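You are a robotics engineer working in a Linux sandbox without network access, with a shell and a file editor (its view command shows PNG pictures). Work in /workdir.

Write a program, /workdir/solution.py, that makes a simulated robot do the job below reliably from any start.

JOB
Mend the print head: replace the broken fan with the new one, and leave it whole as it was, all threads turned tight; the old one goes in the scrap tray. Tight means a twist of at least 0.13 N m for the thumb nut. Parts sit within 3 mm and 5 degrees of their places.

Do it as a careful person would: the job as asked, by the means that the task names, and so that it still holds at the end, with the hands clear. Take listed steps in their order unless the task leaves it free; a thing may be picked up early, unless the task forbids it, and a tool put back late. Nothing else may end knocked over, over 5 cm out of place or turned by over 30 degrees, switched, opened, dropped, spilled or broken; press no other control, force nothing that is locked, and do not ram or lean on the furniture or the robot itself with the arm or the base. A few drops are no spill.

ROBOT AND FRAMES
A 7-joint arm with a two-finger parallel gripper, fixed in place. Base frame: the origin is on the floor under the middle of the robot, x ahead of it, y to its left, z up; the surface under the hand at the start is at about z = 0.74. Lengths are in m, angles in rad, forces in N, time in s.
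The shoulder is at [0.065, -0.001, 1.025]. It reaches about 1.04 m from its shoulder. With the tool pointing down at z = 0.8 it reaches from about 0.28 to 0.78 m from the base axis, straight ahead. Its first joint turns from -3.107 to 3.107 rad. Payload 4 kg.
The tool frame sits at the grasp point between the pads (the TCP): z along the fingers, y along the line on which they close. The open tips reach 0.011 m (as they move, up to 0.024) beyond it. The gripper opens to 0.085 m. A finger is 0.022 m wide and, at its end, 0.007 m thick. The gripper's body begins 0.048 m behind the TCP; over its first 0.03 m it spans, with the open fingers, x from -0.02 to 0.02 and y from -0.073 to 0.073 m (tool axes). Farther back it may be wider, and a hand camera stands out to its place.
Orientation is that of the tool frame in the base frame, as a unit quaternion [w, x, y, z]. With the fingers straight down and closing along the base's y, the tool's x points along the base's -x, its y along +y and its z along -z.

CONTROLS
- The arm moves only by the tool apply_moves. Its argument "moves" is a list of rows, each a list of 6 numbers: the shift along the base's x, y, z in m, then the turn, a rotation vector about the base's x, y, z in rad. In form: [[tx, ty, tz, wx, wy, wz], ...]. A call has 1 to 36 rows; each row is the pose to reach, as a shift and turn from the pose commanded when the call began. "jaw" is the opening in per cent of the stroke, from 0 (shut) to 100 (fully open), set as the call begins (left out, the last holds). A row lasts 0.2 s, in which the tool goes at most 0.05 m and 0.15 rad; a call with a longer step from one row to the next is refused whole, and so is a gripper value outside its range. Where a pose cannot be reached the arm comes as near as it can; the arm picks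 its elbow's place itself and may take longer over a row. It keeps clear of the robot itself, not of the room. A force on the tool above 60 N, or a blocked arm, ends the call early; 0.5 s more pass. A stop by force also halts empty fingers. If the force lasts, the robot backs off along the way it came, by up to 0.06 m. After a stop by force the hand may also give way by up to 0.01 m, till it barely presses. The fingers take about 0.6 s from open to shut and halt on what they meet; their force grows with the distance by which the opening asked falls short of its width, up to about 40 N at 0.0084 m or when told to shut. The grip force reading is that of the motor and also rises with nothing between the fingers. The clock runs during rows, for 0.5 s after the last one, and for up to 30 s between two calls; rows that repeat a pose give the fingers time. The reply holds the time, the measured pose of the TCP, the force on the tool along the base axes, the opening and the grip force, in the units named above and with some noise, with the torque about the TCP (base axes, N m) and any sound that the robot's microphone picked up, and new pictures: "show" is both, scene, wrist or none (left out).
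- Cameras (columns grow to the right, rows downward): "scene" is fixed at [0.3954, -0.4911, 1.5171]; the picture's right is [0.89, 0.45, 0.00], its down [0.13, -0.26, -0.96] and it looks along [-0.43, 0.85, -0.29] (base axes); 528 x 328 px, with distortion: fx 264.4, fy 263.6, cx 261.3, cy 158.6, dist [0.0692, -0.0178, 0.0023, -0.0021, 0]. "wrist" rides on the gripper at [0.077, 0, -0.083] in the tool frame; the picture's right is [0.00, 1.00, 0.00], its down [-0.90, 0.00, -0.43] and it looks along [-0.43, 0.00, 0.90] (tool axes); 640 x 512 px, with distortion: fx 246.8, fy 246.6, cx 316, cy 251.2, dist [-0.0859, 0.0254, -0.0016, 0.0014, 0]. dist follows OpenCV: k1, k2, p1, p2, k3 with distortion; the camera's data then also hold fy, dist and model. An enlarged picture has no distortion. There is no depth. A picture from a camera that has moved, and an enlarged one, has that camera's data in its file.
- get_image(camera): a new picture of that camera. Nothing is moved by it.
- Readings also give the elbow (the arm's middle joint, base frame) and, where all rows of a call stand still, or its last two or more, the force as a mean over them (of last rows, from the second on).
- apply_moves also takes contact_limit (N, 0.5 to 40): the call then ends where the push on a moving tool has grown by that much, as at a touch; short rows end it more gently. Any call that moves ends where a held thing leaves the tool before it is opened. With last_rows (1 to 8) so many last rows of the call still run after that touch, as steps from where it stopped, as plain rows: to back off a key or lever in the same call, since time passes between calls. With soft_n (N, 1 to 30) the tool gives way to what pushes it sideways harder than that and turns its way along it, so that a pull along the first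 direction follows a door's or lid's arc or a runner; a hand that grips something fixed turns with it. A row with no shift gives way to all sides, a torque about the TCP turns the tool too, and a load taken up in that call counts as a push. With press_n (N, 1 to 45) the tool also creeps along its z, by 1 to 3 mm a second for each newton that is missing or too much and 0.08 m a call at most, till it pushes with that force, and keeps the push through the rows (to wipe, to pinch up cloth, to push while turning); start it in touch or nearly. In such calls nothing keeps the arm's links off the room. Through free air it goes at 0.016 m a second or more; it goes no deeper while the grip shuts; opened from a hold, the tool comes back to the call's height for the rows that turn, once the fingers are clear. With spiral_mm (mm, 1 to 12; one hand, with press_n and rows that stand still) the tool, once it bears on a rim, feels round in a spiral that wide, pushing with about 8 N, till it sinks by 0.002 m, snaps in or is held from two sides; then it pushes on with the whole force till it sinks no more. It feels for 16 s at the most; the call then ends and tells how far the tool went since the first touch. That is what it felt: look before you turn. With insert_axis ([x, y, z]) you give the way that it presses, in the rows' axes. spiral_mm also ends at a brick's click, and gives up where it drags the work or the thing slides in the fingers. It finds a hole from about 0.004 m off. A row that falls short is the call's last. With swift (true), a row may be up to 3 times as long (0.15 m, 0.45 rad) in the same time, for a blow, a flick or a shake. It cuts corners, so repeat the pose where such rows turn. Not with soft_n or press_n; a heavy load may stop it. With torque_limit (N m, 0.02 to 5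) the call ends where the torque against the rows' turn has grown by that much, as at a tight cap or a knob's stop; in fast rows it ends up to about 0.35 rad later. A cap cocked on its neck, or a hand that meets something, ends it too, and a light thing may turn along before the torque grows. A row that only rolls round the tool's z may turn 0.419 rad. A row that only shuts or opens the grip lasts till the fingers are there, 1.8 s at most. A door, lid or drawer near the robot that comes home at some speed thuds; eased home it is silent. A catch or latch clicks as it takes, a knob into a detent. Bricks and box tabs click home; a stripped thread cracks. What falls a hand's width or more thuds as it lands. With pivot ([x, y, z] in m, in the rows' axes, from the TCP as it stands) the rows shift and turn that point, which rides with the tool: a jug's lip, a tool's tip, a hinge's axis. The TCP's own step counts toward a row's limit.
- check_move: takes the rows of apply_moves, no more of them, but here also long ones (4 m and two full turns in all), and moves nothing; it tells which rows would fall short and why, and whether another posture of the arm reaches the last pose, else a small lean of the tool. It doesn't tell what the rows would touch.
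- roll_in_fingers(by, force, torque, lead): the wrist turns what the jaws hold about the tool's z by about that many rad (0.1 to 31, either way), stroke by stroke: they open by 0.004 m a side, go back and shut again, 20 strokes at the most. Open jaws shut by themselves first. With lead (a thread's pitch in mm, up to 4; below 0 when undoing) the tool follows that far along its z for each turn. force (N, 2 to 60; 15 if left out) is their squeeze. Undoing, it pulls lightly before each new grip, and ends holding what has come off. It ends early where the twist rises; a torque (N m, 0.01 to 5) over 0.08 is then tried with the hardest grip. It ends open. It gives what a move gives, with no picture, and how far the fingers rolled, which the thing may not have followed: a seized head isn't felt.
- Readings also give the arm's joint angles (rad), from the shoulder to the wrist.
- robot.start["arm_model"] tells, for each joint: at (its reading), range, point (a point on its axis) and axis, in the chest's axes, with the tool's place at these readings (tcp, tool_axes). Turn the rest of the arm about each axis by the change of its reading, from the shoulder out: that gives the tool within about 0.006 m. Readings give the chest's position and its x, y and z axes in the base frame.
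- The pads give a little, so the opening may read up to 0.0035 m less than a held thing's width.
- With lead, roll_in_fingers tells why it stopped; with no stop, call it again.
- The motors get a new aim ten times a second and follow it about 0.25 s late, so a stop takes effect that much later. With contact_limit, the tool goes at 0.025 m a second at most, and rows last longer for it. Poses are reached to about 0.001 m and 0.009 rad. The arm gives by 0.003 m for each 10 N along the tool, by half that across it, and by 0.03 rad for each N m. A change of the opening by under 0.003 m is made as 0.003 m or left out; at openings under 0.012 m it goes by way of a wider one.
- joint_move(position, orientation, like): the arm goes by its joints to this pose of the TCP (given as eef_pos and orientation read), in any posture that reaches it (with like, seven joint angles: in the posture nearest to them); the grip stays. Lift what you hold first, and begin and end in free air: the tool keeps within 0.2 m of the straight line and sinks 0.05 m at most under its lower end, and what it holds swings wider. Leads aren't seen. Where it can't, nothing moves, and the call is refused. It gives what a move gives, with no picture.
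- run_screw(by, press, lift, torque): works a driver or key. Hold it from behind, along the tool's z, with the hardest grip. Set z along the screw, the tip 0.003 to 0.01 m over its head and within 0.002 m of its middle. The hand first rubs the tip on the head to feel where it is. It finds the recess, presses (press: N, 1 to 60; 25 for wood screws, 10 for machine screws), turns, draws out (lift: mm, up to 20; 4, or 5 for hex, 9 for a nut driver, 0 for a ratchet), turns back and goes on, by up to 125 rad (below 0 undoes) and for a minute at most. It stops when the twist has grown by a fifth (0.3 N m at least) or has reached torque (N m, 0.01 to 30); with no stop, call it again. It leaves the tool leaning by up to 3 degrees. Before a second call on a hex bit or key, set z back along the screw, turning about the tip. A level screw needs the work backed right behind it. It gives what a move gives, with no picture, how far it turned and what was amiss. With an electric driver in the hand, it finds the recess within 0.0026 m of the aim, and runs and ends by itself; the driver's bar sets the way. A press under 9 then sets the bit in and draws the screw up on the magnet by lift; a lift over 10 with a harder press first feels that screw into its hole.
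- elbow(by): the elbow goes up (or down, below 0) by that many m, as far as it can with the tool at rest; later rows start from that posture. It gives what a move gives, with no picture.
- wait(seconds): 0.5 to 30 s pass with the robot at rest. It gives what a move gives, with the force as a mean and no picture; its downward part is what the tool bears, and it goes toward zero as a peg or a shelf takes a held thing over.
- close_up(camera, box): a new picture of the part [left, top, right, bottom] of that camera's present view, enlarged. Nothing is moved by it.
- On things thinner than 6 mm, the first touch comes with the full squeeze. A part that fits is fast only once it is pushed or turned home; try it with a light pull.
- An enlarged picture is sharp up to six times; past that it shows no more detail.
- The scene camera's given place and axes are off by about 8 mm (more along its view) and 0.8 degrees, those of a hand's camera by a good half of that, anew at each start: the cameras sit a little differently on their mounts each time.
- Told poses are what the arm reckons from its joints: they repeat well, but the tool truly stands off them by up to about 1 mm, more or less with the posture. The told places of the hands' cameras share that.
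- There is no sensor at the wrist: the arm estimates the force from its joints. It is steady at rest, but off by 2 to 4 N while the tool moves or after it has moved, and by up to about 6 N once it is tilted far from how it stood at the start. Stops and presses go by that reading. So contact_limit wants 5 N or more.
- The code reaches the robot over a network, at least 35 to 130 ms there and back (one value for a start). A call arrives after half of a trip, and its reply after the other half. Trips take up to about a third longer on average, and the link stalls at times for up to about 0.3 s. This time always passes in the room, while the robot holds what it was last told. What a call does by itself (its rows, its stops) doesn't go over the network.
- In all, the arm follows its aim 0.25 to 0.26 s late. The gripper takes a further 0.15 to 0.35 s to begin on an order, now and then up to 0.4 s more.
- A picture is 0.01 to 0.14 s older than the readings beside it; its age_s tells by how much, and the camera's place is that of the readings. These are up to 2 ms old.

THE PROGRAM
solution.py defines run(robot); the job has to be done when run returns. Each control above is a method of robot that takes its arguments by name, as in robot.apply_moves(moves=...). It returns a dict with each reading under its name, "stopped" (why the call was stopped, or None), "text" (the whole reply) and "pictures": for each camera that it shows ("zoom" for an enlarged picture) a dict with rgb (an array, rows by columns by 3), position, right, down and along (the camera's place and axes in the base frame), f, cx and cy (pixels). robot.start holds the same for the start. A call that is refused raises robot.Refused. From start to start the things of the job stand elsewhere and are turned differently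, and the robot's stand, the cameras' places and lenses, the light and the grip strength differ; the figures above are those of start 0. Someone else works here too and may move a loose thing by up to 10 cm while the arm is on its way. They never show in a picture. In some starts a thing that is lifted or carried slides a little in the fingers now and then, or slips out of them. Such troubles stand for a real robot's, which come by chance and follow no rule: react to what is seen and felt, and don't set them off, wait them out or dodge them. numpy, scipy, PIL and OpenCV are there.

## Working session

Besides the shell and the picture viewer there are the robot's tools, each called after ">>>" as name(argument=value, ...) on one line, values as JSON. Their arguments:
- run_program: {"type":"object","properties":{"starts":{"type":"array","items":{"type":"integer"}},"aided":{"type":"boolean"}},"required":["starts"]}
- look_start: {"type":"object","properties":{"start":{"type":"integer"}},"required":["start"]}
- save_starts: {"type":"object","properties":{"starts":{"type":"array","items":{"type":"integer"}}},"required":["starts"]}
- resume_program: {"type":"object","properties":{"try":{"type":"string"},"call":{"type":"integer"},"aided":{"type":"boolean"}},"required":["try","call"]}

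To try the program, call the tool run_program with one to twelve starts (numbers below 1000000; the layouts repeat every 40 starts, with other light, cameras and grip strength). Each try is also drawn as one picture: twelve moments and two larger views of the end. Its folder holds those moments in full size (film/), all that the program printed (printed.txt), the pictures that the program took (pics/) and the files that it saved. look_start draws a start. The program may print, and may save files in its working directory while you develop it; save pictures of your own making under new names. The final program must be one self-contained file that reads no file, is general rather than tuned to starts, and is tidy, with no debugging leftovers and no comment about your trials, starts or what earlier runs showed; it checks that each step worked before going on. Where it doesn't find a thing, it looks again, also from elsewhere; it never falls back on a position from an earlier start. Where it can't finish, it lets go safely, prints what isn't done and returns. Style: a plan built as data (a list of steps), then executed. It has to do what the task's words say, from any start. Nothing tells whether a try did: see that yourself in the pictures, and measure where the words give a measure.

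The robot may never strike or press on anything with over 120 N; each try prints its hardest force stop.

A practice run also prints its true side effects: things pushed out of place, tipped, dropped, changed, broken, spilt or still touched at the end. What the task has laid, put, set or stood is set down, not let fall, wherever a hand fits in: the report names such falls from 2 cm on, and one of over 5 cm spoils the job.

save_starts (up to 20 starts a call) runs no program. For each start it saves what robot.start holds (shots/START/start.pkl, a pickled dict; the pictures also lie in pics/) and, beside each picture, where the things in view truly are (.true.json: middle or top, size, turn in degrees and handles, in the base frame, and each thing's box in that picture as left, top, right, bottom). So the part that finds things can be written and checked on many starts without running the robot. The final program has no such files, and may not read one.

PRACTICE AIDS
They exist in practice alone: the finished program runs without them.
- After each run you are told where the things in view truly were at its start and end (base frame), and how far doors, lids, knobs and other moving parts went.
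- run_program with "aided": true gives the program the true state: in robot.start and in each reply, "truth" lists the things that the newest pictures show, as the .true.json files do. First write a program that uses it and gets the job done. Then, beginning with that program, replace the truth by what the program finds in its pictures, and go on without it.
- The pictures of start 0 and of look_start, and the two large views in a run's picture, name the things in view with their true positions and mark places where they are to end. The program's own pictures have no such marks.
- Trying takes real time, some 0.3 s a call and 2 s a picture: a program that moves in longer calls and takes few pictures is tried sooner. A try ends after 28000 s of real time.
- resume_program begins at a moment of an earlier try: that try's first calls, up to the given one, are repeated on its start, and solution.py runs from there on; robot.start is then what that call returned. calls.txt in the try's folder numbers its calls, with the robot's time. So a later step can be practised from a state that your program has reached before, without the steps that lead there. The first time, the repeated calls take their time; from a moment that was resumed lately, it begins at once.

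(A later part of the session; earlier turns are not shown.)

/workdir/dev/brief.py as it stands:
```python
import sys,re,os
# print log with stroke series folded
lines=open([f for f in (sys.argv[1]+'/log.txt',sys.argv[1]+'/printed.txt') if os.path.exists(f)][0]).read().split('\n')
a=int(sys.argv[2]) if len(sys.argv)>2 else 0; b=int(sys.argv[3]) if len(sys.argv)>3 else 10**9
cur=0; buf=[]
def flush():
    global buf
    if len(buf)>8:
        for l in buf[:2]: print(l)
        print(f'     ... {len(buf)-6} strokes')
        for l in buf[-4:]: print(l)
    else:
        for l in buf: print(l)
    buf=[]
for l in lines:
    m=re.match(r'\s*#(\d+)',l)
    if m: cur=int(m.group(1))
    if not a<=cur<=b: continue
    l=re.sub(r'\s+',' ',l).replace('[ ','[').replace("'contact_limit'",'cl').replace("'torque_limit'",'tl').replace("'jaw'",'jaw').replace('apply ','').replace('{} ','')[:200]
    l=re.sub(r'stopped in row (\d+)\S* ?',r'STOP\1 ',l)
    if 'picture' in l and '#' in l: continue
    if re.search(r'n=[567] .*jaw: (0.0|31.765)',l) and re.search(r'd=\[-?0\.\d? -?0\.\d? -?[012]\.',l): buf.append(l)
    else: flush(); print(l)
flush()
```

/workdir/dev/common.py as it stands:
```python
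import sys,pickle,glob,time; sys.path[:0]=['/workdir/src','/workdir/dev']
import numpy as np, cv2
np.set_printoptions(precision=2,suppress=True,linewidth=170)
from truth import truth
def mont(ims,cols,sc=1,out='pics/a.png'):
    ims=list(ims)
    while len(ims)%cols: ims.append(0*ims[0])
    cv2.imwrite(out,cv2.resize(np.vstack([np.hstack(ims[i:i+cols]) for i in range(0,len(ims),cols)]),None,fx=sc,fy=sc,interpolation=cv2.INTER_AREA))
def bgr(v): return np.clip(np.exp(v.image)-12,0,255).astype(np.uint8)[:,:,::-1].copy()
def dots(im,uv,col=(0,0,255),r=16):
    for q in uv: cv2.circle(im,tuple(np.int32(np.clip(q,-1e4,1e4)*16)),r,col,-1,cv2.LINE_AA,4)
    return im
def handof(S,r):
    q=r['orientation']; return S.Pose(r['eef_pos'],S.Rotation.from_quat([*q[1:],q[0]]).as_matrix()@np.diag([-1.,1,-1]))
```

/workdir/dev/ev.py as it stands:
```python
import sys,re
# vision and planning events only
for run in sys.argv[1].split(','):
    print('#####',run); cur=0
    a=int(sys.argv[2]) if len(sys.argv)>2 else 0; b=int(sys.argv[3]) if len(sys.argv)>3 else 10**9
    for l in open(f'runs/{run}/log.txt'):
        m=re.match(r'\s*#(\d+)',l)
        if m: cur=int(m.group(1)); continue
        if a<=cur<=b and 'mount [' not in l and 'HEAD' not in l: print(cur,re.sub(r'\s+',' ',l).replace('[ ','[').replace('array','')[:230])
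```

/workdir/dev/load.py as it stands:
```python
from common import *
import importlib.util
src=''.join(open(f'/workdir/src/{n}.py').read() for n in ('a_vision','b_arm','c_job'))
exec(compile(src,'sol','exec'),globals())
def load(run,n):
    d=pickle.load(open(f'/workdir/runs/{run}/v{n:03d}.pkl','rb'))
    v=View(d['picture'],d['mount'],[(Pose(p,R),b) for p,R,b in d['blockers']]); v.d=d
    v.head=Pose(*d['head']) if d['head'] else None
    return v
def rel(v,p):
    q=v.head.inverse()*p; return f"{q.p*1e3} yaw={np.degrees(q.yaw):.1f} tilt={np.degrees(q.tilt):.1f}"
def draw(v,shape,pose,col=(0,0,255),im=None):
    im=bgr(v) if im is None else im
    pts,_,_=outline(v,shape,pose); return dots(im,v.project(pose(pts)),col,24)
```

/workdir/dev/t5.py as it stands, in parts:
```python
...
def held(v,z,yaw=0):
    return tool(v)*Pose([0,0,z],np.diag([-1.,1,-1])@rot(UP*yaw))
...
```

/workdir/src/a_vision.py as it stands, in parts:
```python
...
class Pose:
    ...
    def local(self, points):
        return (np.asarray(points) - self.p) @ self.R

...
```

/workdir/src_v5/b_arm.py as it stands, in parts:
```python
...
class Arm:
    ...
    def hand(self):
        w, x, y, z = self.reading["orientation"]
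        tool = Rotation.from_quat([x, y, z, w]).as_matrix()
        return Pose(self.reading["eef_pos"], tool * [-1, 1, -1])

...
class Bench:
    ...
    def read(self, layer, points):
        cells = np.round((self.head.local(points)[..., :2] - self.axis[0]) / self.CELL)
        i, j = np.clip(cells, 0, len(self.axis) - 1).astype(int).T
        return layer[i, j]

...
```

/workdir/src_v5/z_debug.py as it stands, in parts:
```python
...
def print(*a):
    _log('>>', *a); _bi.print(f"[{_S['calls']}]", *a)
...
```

>>> run_program(starts=[12,23,31,26], aided=true)

```text
start 12: the program ran to its end; ended at 994 s after 551 calls; force stops 0; side effects: none; picture: runs/031_start12/film.png
truly, at the start (base frame, m): new fan middle [0.408, 0.388, 0.747], turned -36.0 degrees; fan guard middle [0.622, 0.283, 0.807], turned -45.0 degrees; thumb nut middle [0.594, 0.283, 0.809], turned -45.0 degrees; thumb nut middle [0.65, 0.283, 0.809], turned -45.0 degrees; broken fan middle [0.622, 0.283, 0.791], turned -45.0 degrees; scrap tray top [0.474, 0.507, 0.744], turned -106.0 degrees
truly, at the end (base frame, m): new fan middle [0.622, 0.284, 0.791], turned -45.0 degrees; fan guard middle [0.622, 0.282, 0.807], turned -45.0 degrees; thumb nut middle [0.594, 0.283, 0.809], turned 114.0 degrees; thumb nut middle [0.65, 0.283, 0.809], turned -76.0 degrees; broken fan middle [0.475, 0.506, 0.751], turned 41.0 degrees; scrap tray top [0.474, 0.507, 0.744], turned -106.0 degrees; scrap tray middle [0.474, 0.507, 0.754], turned -106.0 degrees; print head leaflet middle [0.741, 0.61, 0.873], turned -46.0 degrees
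[254] (forced drop of the front nut at [-20.3 -19.3  84.9])
[257] screw on the front thumb nut: the held thing left the tool
[551] The print head is mended.

start 23: the program ran to its end; ended at 1055 s after 600 calls; force stops 0; side effects: none; picture: runs/031_start23/film.png
truly, at the start (base frame, m): new fan middle [0.218, 0.639, 0.747], turned 19.0 degrees; fan guard middle [0.481, 0.354, 0.807], turned -45.0 degrees; thumb nut middle [0.452, 0.354, 0.809], turned -45.0 degrees; thumb nut middle [0.509, 0.354, 0.809], turned -45.0 degrees; broken fan middle [0.481, 0.354, 0.791], turned -45.0 degrees; scrap tray top [0.402, 0.575, 0.744], turned -161.0 degrees
truly, at the end (base frame, m): new fan middle [0.481, 0.354, 0.791], turned 45.0 degrees; fan guard middle [0.481, 0.354, 0.807], turned -45.0 degrees; thumb nut middle [0.452, 0.354, 0.809], turned -85.0 degrees; thumb nut middle [0.509, 0.354, 0.809], turned 112.0 degrees; broken fan middle [0.403, 0.576, 0.751], turned 79.0 degrees; scrap tray top [0.402, 0.576, 0.744], turned -161.0 degrees; scrap tray middle [0.402, 0.576, 0.754], turned -161.0 degrees
[178] (forced drop of the guard at [-149.4  -28.    59.2])
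[181] take off the fan guard: the held thing left the tool
[219] (forced drop of the broken fan at [-42.9  21.   80. ])
[222] put the broken fan in the scrap tray: the held thing left the tool
[368] (forced drop of the rear nut at [ 0.1  9.4 86.9])
[371] screw on the rear thumb nut: the held thing left the tool
[600] The print head is mended.

start 31: the program ran to its end; ended at 732 s after 365 calls; force stops 0; side effects: ph nut1 is still touched; picture: runs/031_start31/film.png
truly, at the start (base frame, m): new fan middle [0.286, 0.584, 0.747], turned -175.0 degrees; fan guard middle [0.587, 0.248, 0.807], turned -45.0 degrees; thumb nut middle [0.559, 0.248, 0.809], turned -45.0 degrees; thumb nut middle [0.615, 0.248, 0.809], turned -45.0 degrees; broken fan middle [0.587, 0.248, 0.791], turned -45.0 degrees; scrap tray top [0.38, 0.426, 0.744], turned -23.0 degrees; scrap tray middle [0.38, 0.426, 0.754], turned -23.0 degrees
truly, at the end (base frame, m): new fan middle [0.587, 0.248, 0.791], turned -135.0 degrees; fan guard middle [0.587, 0.248, 0.807], turned -45.0 degrees; thumb nut middle [0.433, 0.304, 1.016], turned 18.0 degrees; thumb nut middle [0.542, 0.371, 0.746], turned 88.0 degrees; broken fan middle [0.38, 0.427, 0.751], turned 45.0 degrees; scrap tray top [0.38, 0.426, 0.744], turned -23.0 degrees; scrap tray middle [0.38, 0.426, 0.754], turned -23.0 degrees; print head leaflet middle [0.679, 0.497, 0.873], turned -50.0 degrees
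[91] (forced drop of the front nut at [-116.2    0.5   36.4])
[94] take off the front thumb nut: the held thing left the tool
[204] (forced drop of the broken fan at [-45.1  -3.2  81.4])
[207] put the broken fan in the scrap tray: the held thing left the tool
[294] screw on the front thumb nut: the front nut does not catch the thread
[325] screw on the front thumb nut: the front nut did not run down its stud
[341] screw on the front thumb nut: it found no way there; nothing moved
[345] screw on the front thumb nut: it found no way there; nothing moved
[349] screw on the front thumb nut: it found no way there; nothing moved
[353] screw on the front thumb nut: it found no way there; nothing moved
[357] screw on the front thumb nut: it found no way there; nothing moved
[361] screw on the front thumb nut: it found no way there; nothing moved
[361] Stopped: every attempt failed.
[361] Not done: screw on the front thumb nut; screw on the rear thumb nut; tighten the front thumb nut; tighten the rear thumb nut; check that the broken fan is in the tray; check the print head; take the hand away.
[365] The hand could not be cleared: it found no way there; nothing moved.

start 26: the program ran to its end; ended at 1081 s after 635 calls; force stops 0; side effects: none; picture: runs/031_start26/film.png
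truly, at the start (base frame, m): new fan middle [0.217, 0.629, 0.747], turned -23.0 degrees; fan guard middle [0.516, 0.389, 0.807], turned -45.0 degrees; thumb nut middle [0.488, 0.389, 0.809], turned -45.0 degrees; thumb nut middle [0.544, 0.389, 0.809], turned -45.0 degrees; broken fan middle [0.516, 0.389, 0.791], turned -45.0 degrees; scrap tray top [0.41, 0.603, 0.744], turned 153.0 degrees
truly, at the end (base frame, m): new fan middle [0.517, 0.389, 0.791], turned -45.0 degrees; fan guard middle [0.517, 0.389, 0.807], turned -45.0 degrees; thumb nut middle [0.488, 0.389, 0.809], turned 102.0 degrees; thumb nut middle [0.544, 0.389, 0.809], turned -40.0 degrees; broken fan middle [0.421, 0.583, 0.751], turned -67.0 degrees; scrap tray top [0.41, 0.603, 0.744], turned 153.0 degrees; scrap tray middle [0.41, 0.603, 0.754], turned 153.0 degrees; print head leaflet middle [0.624, 0.669, 0.873], turned -45.0 degrees
[91] (forced drop of the front nut at [-120.7   -0.7   53.2])
[94] take off the front thumb nut: the held thing left the tool
[192] (forced drop of the guard at [-192.4  -61.    53.8])
[195] take off the fan guard: the held thing left the tool
[213] (forced drop of the broken fan at [-204.7   68.1   78.2])
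[216] put the broken fan in the scrap tray: the held thing left the tool
[242] (forced drop of the new fan at [-0.   0.2 84.3])
[245] put the new fan on the studs: the held thing left the tool
[635] The print head is mended.
```

```bash
cd /workdir && python3 dev/brief.py runs/031_start31 272 348 | cut -c1-250
```

```text
 #272 571s n=9 d=[0. 0. -21.7] {cl: 6} -> [0.8 2.2 99.6] w=14.4 F=[1.8, -0.1, -0.4] Tz=0.2 j3=0.0 j5=-0.0 j6=1.1 j7=-0.4 STOP6 the force on the tool changed by as much a 
 #273 575s n=3 d=[0. 0. 0.] {'press_n': 6, 'spiral_mm': 3} -> [0.9 0.9 88.7] w=14.4 F=[1.3, -0.5, 0.2] Tz=0.19 j3=0.0 j5=-0.0 j6=1.1 j7=-0.4 STOP3 it sank and bears again, or is held from 
 #274 576s n=3 d=[0. 0. -4.2] {cl: 6} -> [0.9 1.1 88.7] w=14.4 F=[1.3, -0.2, 0.2] Tz=0.19 j3=0.0 j5=-0.0 j6=1.1 j7=-0.4 STOP3 the force on the tool changed by as much a 
 #275 578s n=2 d=[0. 0. 0.] {jaw: np.float64(26.471)} -> [1. 1.1 88.7] w=22.4 F=[1.4, -0.1, -0.1] Tz=0.21 j3=0.0 j5=-0.0 j6=1.1 j7=-0.4 
 #276 579s n=5 d=[1.2 0. 48. ] -> [1.1 1.6 137. ] w=22.4 F=[0.1, 1.6, -2.0] Tz=0.22 j3=0.0 j5=-0.0 j6=1.2 j7=-0.4 
 fit v056 GUARD share=0.85 [0.3 -0.1 58.4] yaw=0.5 tilt=1.3
== screw on the front thumb nut (t=579, call 277)
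 grasp front nut w=19 yaw-easy=1.05 pitch=-0.00 roll=0.00 part tilt=0.00
 #278 584s n=15 d=[-84.4 81.9 -62.9] {jaw: np.float64(32.235)} -> [-116.3 0.5 73.3] w=27.2 F=[2.1, -0.7, -1.0] Tz=0.18 j3=-0.4 j5=0.3 j6=1.0 j7=0.8 
 fit v057 NUT share=1.00 [-115.8 1. 0.2] yaw=49.9 tilt=0.0
 fit v057 NUT share=0.98 [-115.8 1. 0.3] yaw=48.9 tilt=0.0
 #280 586s n=7 d=[0.1 0.2 -27.6] {cl: 12} -> [-115.6 0.9 45.8] w=27.2 F=[1.0, 0.1, 0.3] Tz=0.28 j3=-0.3 j5=0.3 j6=0.9 j7=0.8 
 #281 587s n=2 d=[-0.3 0.1 0.1] {cl: 12} -> [-116.7 0.5 46.2] w=27.2 F=[1.3, 0.4, 0.1] Tz=0.22 j3=-0.3 j5=0.3 j6=0.9 j7=0.8 
 #282 588s n=2 d=[0.1 -0.1 -0.1] {cl: 12} -> [-115.8 0.9 45.9] w=27.2 F=[1.1, 0.3, -0.2] Tz=0.16 j3=-0.3 j5=0.4 j6=0.9 j7=0.8 
 #283 589s n=2 d=[-0.2 0. 0.1] {cl: 12} -> [-116.6 0.5 46. ] w=27.2 F=[1.2, 0.1, -0.6] Tz=0.15 j3=-0.3 j5=0.4 j6=0.9 j7=0.8 
 #284 591s n=5 d=[0. -0. -20.] {cl: 8} -> [-116.3 0.4 25.6] w=27.2 F=[1.4, 0.2, 1.0] Tz=0.36 j3=-0.3 j5=0.4 j6=0.8 j7=0.8 
 #285 592s n=2 d=[0. 0. 0.] {jaw: 0.0} -> [-116.3 0.4 25.6] w=20.3 F=[1.3, 0.2, 1.0] Tz=0.36 j3=-0.3 j5=0.4 j6=0.8 j7=0.8 
 #286 593s n=4 d=[0. 0. 10.] {cl: 20} -> [-116.1 1. 35.8] w=20.3 F=[1.2, -0.3, -1.4] Tz=0.14 j3=-0.3 j5=0.4 j6=0.9 j7=0.8 
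 #287 596s n=12 d=[53.4 -81.9 74.1] -> [-20.6 -19.7 110.2] w=19.9 F=[1.5, 1.2, -1.5] Tz=0.15 j3=-0.1 j5=0.1 j6=1.0 j7=0.2 
 fit v058 NUT share=0.90 [-20. -19.1 85.8] yaw=-4.1 tilt=1.3 in hand [-0.6 0.7 -24.4] tilt=1.0 (was [-0. 0.8 -25.4])
 fit v058 NUT share=0.90 [-20. -19.1 85.8] yaw=-4.1 tilt=1.3 in hand [-0.6 0.7 -24.4] tilt=1.0 (was [-0. 0.8 -25.4])
 fit v058 NUT share=0.92 [-19.8 -17.3 87.8] yaw=-4.5 tilt=1.8 in hand [-2.3 0.7 -22.5] tilt=1.3 (was [-0. 0.8 -25.4])
 #289 598s n=3 d=[-0.9 -0.3 -9.1] {cl: 12} -> [-21.3 -20.7 101.3] w=19.9 F=[2.1, 0.4, -0.4] Tz=0.11 j3=-0.1 j5=0.1 j6=1.0 j7=0.1 
 #290 599s n=6 d=[0. 0. -13.4] {cl: 6} -> [-21.2 -21.4 94. ] w=20.7 F=[0.7, 0.3, 0.4] Tz=0.05 j3=-0.1 j5=0.1 j6=1.0 j7=0.1 STOP5 the force on the tool changed by as much a 
 #291 608s n=3 d=[0. 0. 0.] {'press_n': 6, 'spiral_mm': 3} -> [-22.7 -16.7 87.8] w=19.2 F=[1.7, 0.3, 0.4] Tz=0.21 j3=-0.1 j5=0.1 j6=0.9 j7=0.1 STOP3 it sank and bears again, or is held fro
 #292 611s n=12 d=[3.8 -3.9 -0.8] -> [-18.3 -16.6 87.8] w=19.2 F=[-0.3, -0.3, 3.0] Tz=0.24 j3=0.2 j5=-0.2 j6=1.0 j7=-1.0 
 #293 612s n=2 d=[0. 0. 3.] -> [-17.7 -16.6 89.9] w=19.2 F=[0.8, 0.3, -1.2] Tz=0.15 j3=0.2 j5=-0.2 j6=1.0 j7=-1.0 
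 #294 613s n=1 d=[0. 0. -3.] -> [-17.5 -16.5 87.9] w=19.2 F=[0.7, 0.4, 1.2] Tz=0.26 j3=0.2 j5=-0.2 j6=1.0 j7=-1.0 
>> screw on the front thumb nut: the front nut does not catch the thread
 #295 615s n=6 d=[-0. 0.4 20. ] {cl: 15} -> [-17.7 -16.2 106.9] w=19.2 F=[1.8, 0.5, -1.7] Tz=0.13 j3=0.3 j5=-0.2 j6=1.0 j7=-1.0 
 #296 618s n=14 d=[-5.5 -0.4 2.1] -> [-21.3 -20.2 109. ] w=19.2 F=[0.3, -0.2, -1.9] Tz=0.16 j3=-0.1 j5=0.1 j6=1.0 j7=0.2 
 fit v059 NUT share=0.27 [-19.5 -18.5 83.9] yaw=-3.9 tilt=9.2 in hand [-1.7 1.2 -25.2] tilt=8.8 (was [-0.6 0.7 -24.4])
 fit v059 NUT share=1.00 [-20. -21. 90.9] yaw=-4.3 tilt=6.1 in hand [0.8 1. -18.1] tilt=6.5 (was [-0.6 0.7 -24.4])
 fit v059 NUT share=0.97 [-20.1 -20.4 91.6] yaw=-4.6 tilt=5.7 in hand [0.2 0.9 -17.5] tilt=6.2 (was [-0.6 0.7 -24.4])
 #298 620s n=4 d=[-0.5 -0.3 -14.3] {cl: 12} -> [-21.4 -21.6 95.2] w=19.2 F=[0.9, -0.9, -1.3] Tz=0.18 j3=-0.1 j5=0.1 j6=0.8 j7=0.2 
 #299 621s n=2 d=[0.1 0.1 -0.2] {cl: 12} -> [-21.7 -21.3 94. ] w=19.2 F=[0.9, -0.6, -1.2] Tz=0.13 j3=-0.1 j5=0.1 j6=0.8 j7=0.2 
 #300 622s n=6 d=[0. 0. -13.4] {cl: 6} -> [-21.2 -21. 88. ] w=19.2 F=[0.5, -0.8, -0.7] Tz=0.09 j3=-0.1 j5=0.1 j6=0.8 j7=0.2 STOP6 the force on the tool changed by as much a 
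 #301 640s n=3 d=[0. 0. 0.] {'press_n': 6, 'spiral_mm': 3} -> [-13.8 -21.5 88.2] w=19.2 F=[1.7, 3.2, 3.0] Tz=0.15 j3=-0.1 j5=0.1 j6=0.8 j7=0.2 
 #302 643s n=12 d=[-8.1 1.2 -0.8] -> [-19.6 -27.2 88. ] w=19.2 F=[-0.6, 1.7, 6.1] Tz=0.14 j3=0.3 j5=-0.2 j6=0.9 j7=-1.1 
 #303 644s n=2 d=[0. 0. 2.8] -> [-19.3 -27.3 88.2] w=19.2 F=[1.1, 2.7, 1.8] Tz=0.12 j3=0.3 j5=-0.2 j6=0.9 j7=-1.1 
 #304 644s n=1 d=[0. 0. -2.8] -> [-19.3 -27.3 88.1] w=19.2 F=[-1.3, 0.8, 7.0] Tz=0.15 j3=0.3 j5=-0.2 j6=0.9 j7=-1.1 
 #305 646s n=2 d=[0. 0. 0.] {jaw: np.float64(32.235)} -> [-19.3 -27.4 88.1] w=27.9 F=[1.7, 0.2, -0.9] Tz=0.12 j3=0.3 j5=-0.2 j6=0.9 j7=-1.1 
 #306 648s n=5 d=[-3.8 3.6 47.7] -> [-22.9 -28.4 132.5] w=27.9 F=[1.8, 0.3, -1.7] Tz=0.14 j3=0.4 j5=-0.1 j6=1.0 j7=-1.1 
 #307 651s n=13 d=[7.6 3.7 8.2] {jaw: np.float64(32.235)} -> [-20. -20.1 140.2] w=27.9 F=[1.7, -0.5, -1.7] Tz=0.13 j3=-0.1 j5=0.1 j6=1.1 j7=0.3 
 fit v060 NUT share=0.11 [-20. -20. 67.7] yaw=0.1 tilt=0.1
 #309 653s n=5 d=[-35.4 -18.3 79.2] {jaw: 100.0} -> [-33.2 -58.5 219.4] w=85.1 F=[0.8, -0.4, -0.9] Tz=0.07 j3=-0.0 j5=0.0 j6=1.2 j7=-0.0 
 glimpse v062 NUT at [-120.8 -95.3 7.5] share=1.00 merit=37 [-119.1 -94.6 -0.1] yaw=40.7 tilt=11.3
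 glimpse v063 NUT at [-310.9 -84. 18.2] share=0.54 merit=5 [-306.4 -79.4 14.2] yaw=32.8 tilt=61.3
 glimpse v064 NUT at [12.8 -10.5 69.1] share=0.58 merit=9 [12.8 -12.7 73.5] yaw=42.0 tilt=84.5
 glimpse v065 NUT at [10. 12.5 69.1] share=0.47 merit=7 [15.4 13.8 70.2] yaw=36.5 tilt=99.3
 glimpse v066 NUT at [12.8 -7. 69.1] share=0.60 merit=13 [12.3 -12.3 73.5] yaw=-176.2 tilt=121.4
 glimpse v067 NUT at [-9.5 12.6 69.1] share=0.59 merit=9 [-2.9 4.7 73. ] yaw=152.4 tilt=102.8
 glimpse v068 NUT at [-9.6 -9.7 69.1] share=0.45 merit=6 [-3. -18.7 68.8] yaw=78.4 tilt=85.7
 #318 661s n=11 d=[-88.3 35.1 -132.5] {jaw: 100.0} -> [-119.8 -96.3 86.4] w=85.1 F=[2.1, 0.6, 0.0] Tz=0.17 j3=0.2 j5=-0.2 j6=0.8 j7=-1.1 
 #320 664s n=12 d=[0.1 0.4 0.4] {jaw: 100.0} -> [-120.2 -95.9 87.2] w=85.1 F=[0.9, -0.2, -0.1] Tz=0.13 j3=-0.2 j5=0.1 j6=0.7 j7=0.0 
 #321 667s n=11 d=[0.1 0.3 0.3] {jaw: 100.0} -> [-120.7 -94.8 87.6] w=85.1 F=[1.9, -0.3, -0.5] Tz=0.16 j3=-0.5 j5=0.4 j6=0.8 j7=0.9 
 examine [62, 69, 70] NUT share=0.89 merit=92 [-121.2 -96.3 13.3] yaw=-138.6 tilt=178.8 centre=[-121.3 -96.1 5.8] | truth [(array([-122. , -96.5, 6.1]), 180), (array([-119.5, 55.6, 6.1]), 0)]
 placed front nut [-121.2 -96.3 13.3] yaw=135.0 tilt=178.8
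 grasp front nut w=19 yaw-easy=0.93 pitch=-0.40 roll=0.00 part tilt=3.12
 #323 670s elbow n=1 d=[0. 0. 0.] {'by': 0.4} -> [-120.8 -94.9 87.7] w=85.1 F=[2.1, -0.5, -0.7] Tz=0.15 j3=-0.4 j5=0.3 j6=0.8 j7=1.0 
 #324 672s n=7 d=[-2. 25. -15.3] {jaw: np.float64(32.235)} -> [-139.8 -78.9 72.5] w=27.6 F=[2.2, 1.2, 0.0] Tz=-0.09 j3=-0.1 j5=0.4 j6=1.2 j7=0.5 
 fit v071 NUT share=0.97 [-121.1 -96. 13.4] yaw=131.0 tilt=178.8
 fit v071 NUT share=0.97 [-121.1 -96. 13.4] yaw=131.0 tilt=178.8
 placed front nut [-121.1 -96. 13.4] yaw=131.0 tilt=178.8
>> screw on the front thumb nut: the front nut did not run down its stud
 #326 674s n=6 d=[-0.1 7.8 18.4] {cl: 15} -> [-145.5 -73. 90.9] w=27.6 F=[2.9, 0.1, -1.5] Tz=-0.03 j3=-0.1 j5=0.4 j6=1.2 j7=0.5 
 grasp front nut w=19 yaw-easy=0.86 pitch=-0.40 roll=-0.00 part tilt=3.12
 #327 676s n=2 d=[2.3 -7.6 -18.3] {jaw: np.float64(32.235)} -> [-138.5 -77.3 72.2] w=27.6 F=[2.2, 0.6, 0.6] Tz=0.0 j3=-0.1 j5=0.3 j6=1.2 j7=0.5 
 fit v072 NUT share=1.00 [-121.1 -95.9 13.5] yaw=121.5 tilt=178.9
 fit v072 NUT share=1.00 [-121.1 -95.9 13.5] yaw=121.5 tilt=178.9
 placed front nut [-121.1 -95.9 13.5] yaw=121.5 tilt=178.9
 #329 678s n=7 d=[1.9 -11. -25.6] {cl: 12} -> [-128.6 -83.8 46.8] w=27.6 F=[2.3, 1.3, 0.8] Tz=0.13 j3=-0.1 j5=0.3 j6=1.2 j7=0.4 
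 #330 679s n=2 d=[-0.2 0.3 -0. ] {cl: 12} -> [-128.7 -83.8 46.9] w=27.6 F=[2.3, 1.3, 0.8] Tz=0.12 j3=-0.1 j5=0.3 j6=1.2 j7=0.4 
 #331 680s n=2 d=[-0.1 0.2 -0.1] {cl: 12} -> [-129.1 -83.6 47. ] w=27.6 F=[2.0, 0.6, 0.4] Tz=0.19 j3=-0.1 j5=0.3 j6=1.2 j7=0.4 
 #332 682s n=5 d=[-1.8 -7.6 -18.4] {cl: 8} -> [-125.2 -90. 28.4] w=27.6 F=[1.3, 1.2, 0.8] Tz=0.11 j3=-0.1 j5=0.3 j6=1.2 j7=0.4 
 #333 683s n=2 d=[0. 0. 0.] {jaw: 0.0} -> [-125.1 -90. 28.7] w=19.9 F=[0.7, 1.1, 0.8] Tz=0.08 j3=-0.1 j5=0.3 j6=1.2 j7=0.4 
 #334 684s n=4 d=[0. 0. 10.] {cl: 20} -> [-125.3 -90.4 38.4] w=19.9 F=[1.5, 1.7, -1.5] Tz=0.03 j3=-0.1 j5=0.3 j6=1.2 j7=0.4 
 putting front nut at [-140. -84. 0.] yaw-easy=-0.51 pitch=1.40 part tilt=1.32
 #335 688s n=14 d=[-16.4 6.1 28.6] -> [-141.1 -96.9 67.9] w=19.9 F=[2.2, -0.7, -1.9] Tz=0.16 j3=0.9 j5=0.5 j6=-0.1 j7=-0.9 
 #336 691s n=13 d=[-13.1 4.9 19.7] -> [-154.8 -103.2 87.5] w=19.9 F=[1.1, -3.0, -2.9] Tz=0.55 j3=1.0 j5=-0.6 j6=-0.6 j7=-1.4 
 fit v074 NUT share=0.95 [-144.3 -89.4 82.7] yaw=55.2 tilt=77.3 in hand [1.8 0.8 -18. ] tilt=157.3 (was [0.7 0.5 -16.8])
 fit v074 NUT share=0.95 [-144.3 -89.4 82.7] yaw=55.2 tilt=77.3 in hand [1.8 0.8 -18. ] tilt=157.3 (was [0.7 0.5 -16.8])
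 fit v074 NUT share=0.75 [-146.7 -93.6 88. ] yaw=55.7 tilt=75.6 in hand [-2.6 1.3 -12.3] tilt=155.6 (was [0.7 0.5 -16.8])
 putting front nut at [-140. -84. 0.] yaw-easy=-0.51 pitch=1.40 part tilt=1.35
 #339 697s n=4 d=[0. 0. 100.] -> [-155.2 -101.3 186.9] w=19.9 F=[2.3, -3.2, -2.1] Tz=0.51 j3=-0.6 j5=-1.2 j6=-2.1 j7=-0.1 
 #340 701s n=12 d=[26.3 21.5 113.1] -> [-151. -69.5 299.9] w=19.9 F=[1.0, 0.4, -0.9] Tz=0.11 j3=-1.5 j5=-2.3 j6=-1.7 j7=2.0 
>> screw on the front thumb nut: it found no way there; nothing moved
 #342 703s n=7 d=[0.1 -0. 20. ] {cl: 15} -> [-150.4 -68.8 319.9] w=19.9 F=[2.4, 0.1, -1.5] Tz=0.02 j3=-1.5 j5=-2.3 j6=-1.8 j7=2.0 
 putting front nut at [-140. -84. 0.] yaw-easy=-0.51 pitch=1.40 part tilt=1.35
 #343 704s n=4 d=[0. 0. 100.] -> [-151.1 -69.6 419.8] w=19.9 F=[2.0, 0.7, -1.3] Tz=0.12 j3=-1.4 j5=-2.4 j6=-2.0 j7=2.2 
 #344 707s n=9 d=[1.4 0.4 -119.8] -> [-150.1 -67.9 299.9] w=19.9 F=[2.2, 0.7, 0.1] Tz=0.21 j3=-1.2 j5=-2.5 j6=-1.5 j7=1.1 
>> screw on the front thumb nut: it found no way there; nothing moved
 #346 709s n=7 d=[0.1 0. 20. ] {cl: 15} -> [-150. -67.5 320. ] w=19.9 F=[2.1, 0.6, -1.9] Tz=0.21 j3=-1.2 j5=-2.5 j6=-1.6 j7=1.1 
 putting front nut at [-140. -84. 0.] yaw-easy=-0.51 pitch=1.40 part tilt=1.35
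 #347 710s n=4 d=[0. 0. 100.] -> [-150.1 -68. 419.8] w=19.9 F=[1.0, -1.0, -1.6] Tz=0.16 j3=-1.2 j5=-2.5 j6=-1.9 j7=1.2 
 #348 712s n=6 d=[-0. -0.1 -119.8] -> [-150.1 -68.4 299.8] w=19.2 F=[1.9, -0.7, 0.0] Tz=0.22 j3=-1.0 j5=-2.6 j6=-1.5 j7=0.6 
>> screw on the front thumb nut: it found no way there; nothing moved
```

```bash
cd /workdir && cat > dev/t37.py <<'E'
from load import *
ims=[]
for n in (57,58,59,60):
    v=load('031_start31',n); H=v.head
    r=v.d['reading']; q=r['orientation']; hand=Pose(r['eef_pos'],Rotation.from_quat([*q[1:],q[0]]).as_matrix()*[-1,1,-1])
    for t in v.d['truth']:
        if t['name']=='thumb nut' and 'centre' in t: print(n,H.local(t['centre'])*1e3,t.get('tilt'),'in hand',hand.local(t['centre'])*1e3)
    im=bgr(v); ims.append(np.clip((im/255.)**0.6*255,0,255).astype(np.uint8))
mont(ims,2,1)
E
python3 dev/t37.py; python3 dev/ev.py 031_start31 85 125 | cut -c1-200
```

```text
57 [-116.84    0.39    6.12] 0 in hand [ -0.54  -0.26 -67.2 ]
57 [-119.52   55.55    6.12] 0 in hand [-36.68  41.5  -66.98]
58 [-20.73 -18.25  93.13] 10 in hand [ -1.35  -0.13 -17.11]
58 [-119.52   55.55    6.12] 0 in hand [ -66.18 -104.23 -105.07]
59 [-21.44 -20.37  98.13] 6 in hand [  0.23  -0.3  -10.9 ]
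59 [-119.52   55.55    6.12] 0 in hand [ -66.36 -105.93 -101.76]
60 [-122.05  -96.47    6.12] 180 in hand [  75.34 -102.74 -134.14]
60 [-119.52   55.55    6.12] 0 in hand [ -76.67  -99.86 -133.24]
##### 031_start31
87  putting front nut at [-116. 0. -0.] yaw-easy=-1.06 pitch=-0.00 part tilt=0.00 
90  fit v016 NUT share=1.00 [-116.3 -0.6 53.3] yaw=-158.9 tilt=0.6 in hand [-0.2 0.3 -27.8] tilt=0.7 (was [0. 0. -25.9]) 
90  fit v016 NUT share=1.00 [-116.3 -0.6 53.3] yaw=-158.9 tilt=0.6 in hand [-0.2 0.3 -27.8] tilt=0.7 (was [0. 0. -25.9]) 
90  fit v016 NUT share=0.94 [-114.1 0.4 56.1] yaw=-158.9 tilt=0.7 in hand [-2.6 0.2 -25. ] tilt=0.5 (was [0. 0. -25.9]) 
90  putting front nut at [-116. 0. -0.] yaw-easy=-0.76 pitch=0.01 part tilt=0.00 
91 >> (forced drop of the front nut at [-116.2 0.5 36.4]) 
94 >> take off the front thumb nut: the held thing left the tool 
98  glimpse v018 NUT at [-116.2 0. 7.5] share=1.00 merit=37 [-115.9 1.9 23. ] yaw=118.2 tilt=176.9 
99  glimpse v019 NUT at [8.7 15.3 71.3] share=0.63 merit=13 [15.4 19. 69. ] yaw=47.6 tilt=9.5 
100  glimpse v020 NUT at [-24.6 -10.7 31. ] share=0.46 merit=9 [-44.7 -9.1 39.6] yaw=-11.2 tilt=91.4 
101  glimpse v021 NUT at [-450.1 11.1 22.2] share=0.55 merit=8 [-436.5 11.7 19. ] yaw=43.6 tilt=58.3 
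102  glimpse v022 NUT at [-458.5 19.5 22.2] share=0.50 merit=5 [-460.8 14.7 26.3] yaw=39.6 tilt=129.4 
103  glimpse v023 NUT at [-417.4 27.4 8.5] share=0.49 merit=3 [-425. 26.6 13.2] yaw=41.3 tilt=127.3 
104  glimpse v024 NUT at [9.6 -9.4 70.3] share=0.20 merit=4 [0.4 -2.6 87.9] yaw=115.6 tilt=107.6 
109  examine [18, 25, 26] NUT share=0.94 merit=101 [-115.7 0.7 0.6] yaw=52.0 tilt=1.3 centre=[-115.9 0.7 8.1] | truth [(([-116.8, 0.4, 6.1]), 0), (([19. , 19.8, 69.1]), 0)] 
109 == take off the rear thumb nut (t=237, call 109) 
111  fit v027 NUT share=0.81 [20.3 20. 63.6] yaw=-0.2 tilt=0.3 
```

View /workdir/pics/a.png

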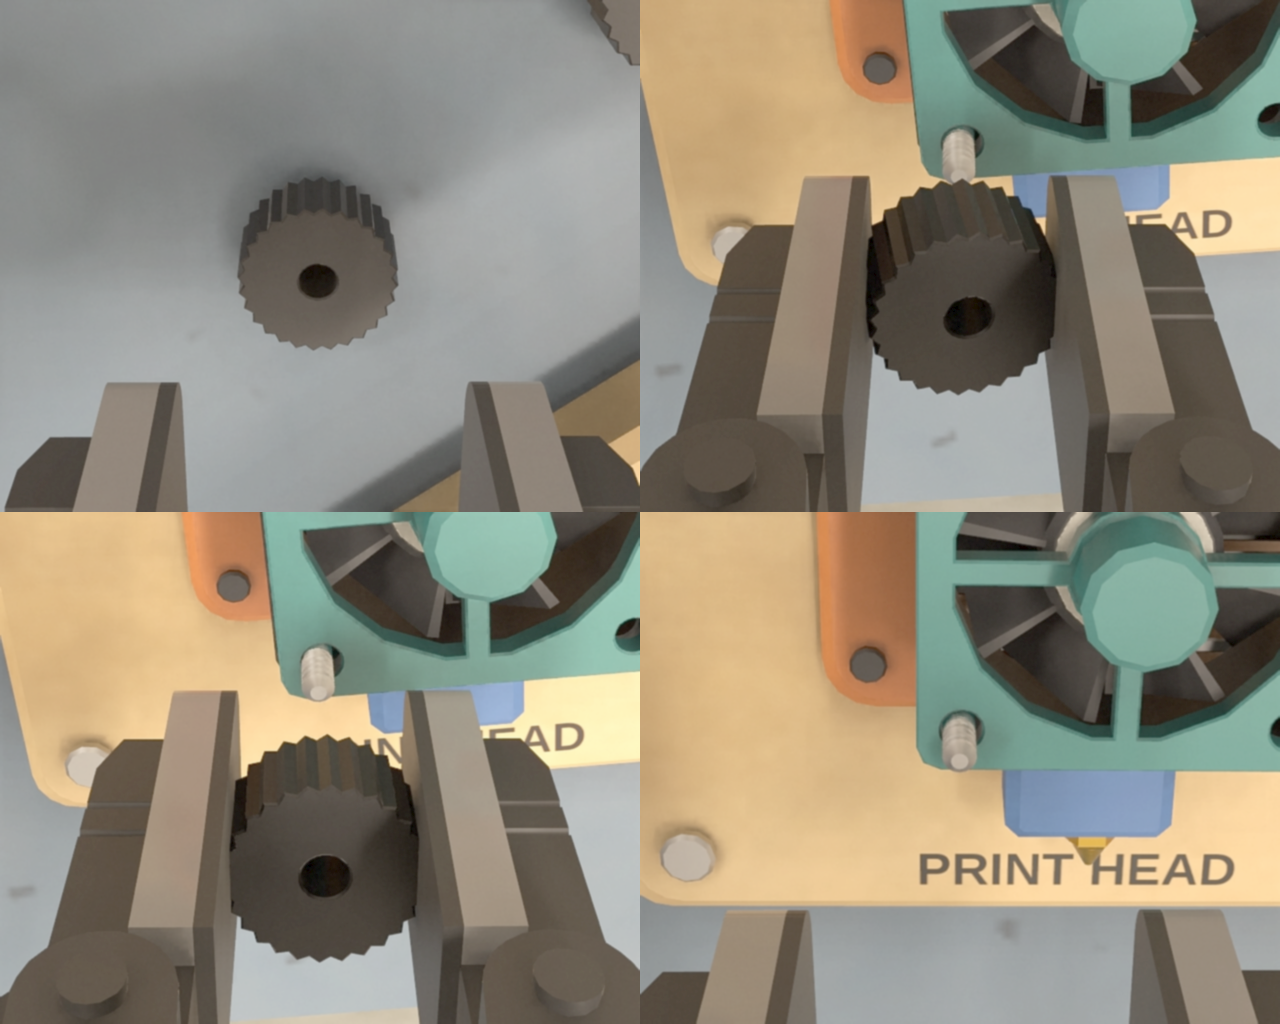

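```bash
cd /workdir && cat > dev/t38.py <<'E'
from load import *
import re,os
def held_cases(shapes=('NUT',)):
    out=[]
    for run in sorted(os.listdir('runs')):
        if not os.path.exists(f'runs/{run}/log.txt'): continue
        L=open(f'runs/{run}/log.txt').read(); seen=set()
        for m in re.finditer(r'fit v(\d+) (\w+) share=([\d.]+) .* in hand \[([^\]]*)\] tilt=([\d.]+) \(was \[([^\]]*)\]',L):
            n=int(m[1])
            if n in seen or m[2] not in shapes or float(m[5])>20 or not os.path.exists(f'runs/{run}/v{n:03d}.pkl'): continue
            seen.add(n); out.append((run,n,m[2],np.array(m[6].split(),float)*1e-3))
    return out
def setup(run,n,name='thumb nut'):
    v=load(run,n); r=v.d['reading']; q=r['orientation']; hand=Pose(r['eef_pos'],Rotation.from_quat([*q[1:],q[0]]).as_matrix()*[-1,1,-1])
    ts=[(np.linalg.norm(hand.local(t['centre'])),hand.local(t['centre'])*1e3,t.get('tilt')) for t in v.d['truth'] or [] if t['name']==name and 'centre' in t]
    t=min(ts,key=lambda t:t[0]) if ts else None
    return v,hand,r['grip_width'],(t[1:] if t and t[0]<.04 else None)
if __name__=='__main__':
    cs=held_cases(); print(len(cs)); rows=[]
    for run,n,_,was in cs:
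        try: v,hand,w,t=setup(run,n)
        except Exception as e: continue
        if t is None or hand.tilt>.06: continue
        rows.append((run,n,w,t))
        if t[1]>=4: print(run,n,'w %.1f'%(w*1e3),t)
    print(len(rows)); ws=np.array([r[2] for r in rows])*1e3; print(np.unique(ws.round(1),return_counts=True)); print(np.unique([r[3][1] for r in rows],return_counts=True))
    pickle.dump(rows,open('dev/held.pkl','wb'))
E
python3 dev/t38.py; grep -h -A1 -E "n=5 d=.*contact_limit': 8" runs/02[0-9]*/log.txt runs/03*/log.txt | grep "'jaw': 0" | grep -oE " w=(1[89]|2[0-3])\.[0-9]" | sort | uniq -c
```

```text
206
024_start6 153 w 20.5 (array([  0.59,  -0.75, -16.39]), 11)
024_start6 154 w 20.8 (array([  0.92,  -1.33, -14.73]), 14)
031_start31 58 w 19.9 (array([ -1.35,  -0.13, -17.11]), 10)
031_start31 59 w 19.2 (array([  0.23,  -0.3 , -10.9 ]), 6)
192
(array([18.2, 18.3, 18.7, 18.8, 18.9, 19.1, 19.2, 19.3, 19.4, 19.5, 19.6, 19.7, 19.8, 19.9, 20. , 20.1, 20.5, 20.8]), array([ 2,  2,  4,  2,  9, 25, 52,  1,  3, 14, 24, 10,  3, 13, 17,  9,  1,  1]))
(array([ 0,  1,  2,  6, 10, 11, 14]), array([126,  55,   7,   1,   1,   1,   1]))
      1  w=18.7
      1  w=18.8
     12  w=19.1
     36  w=19.2
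      4  w=19.5
     19  w=19.6
      8  w=19.7
      1  w=19.8
     19  w=19.9
     10  w=20.0
      6  w=20.1
      1  w=20.3
      2  w=20.8
```

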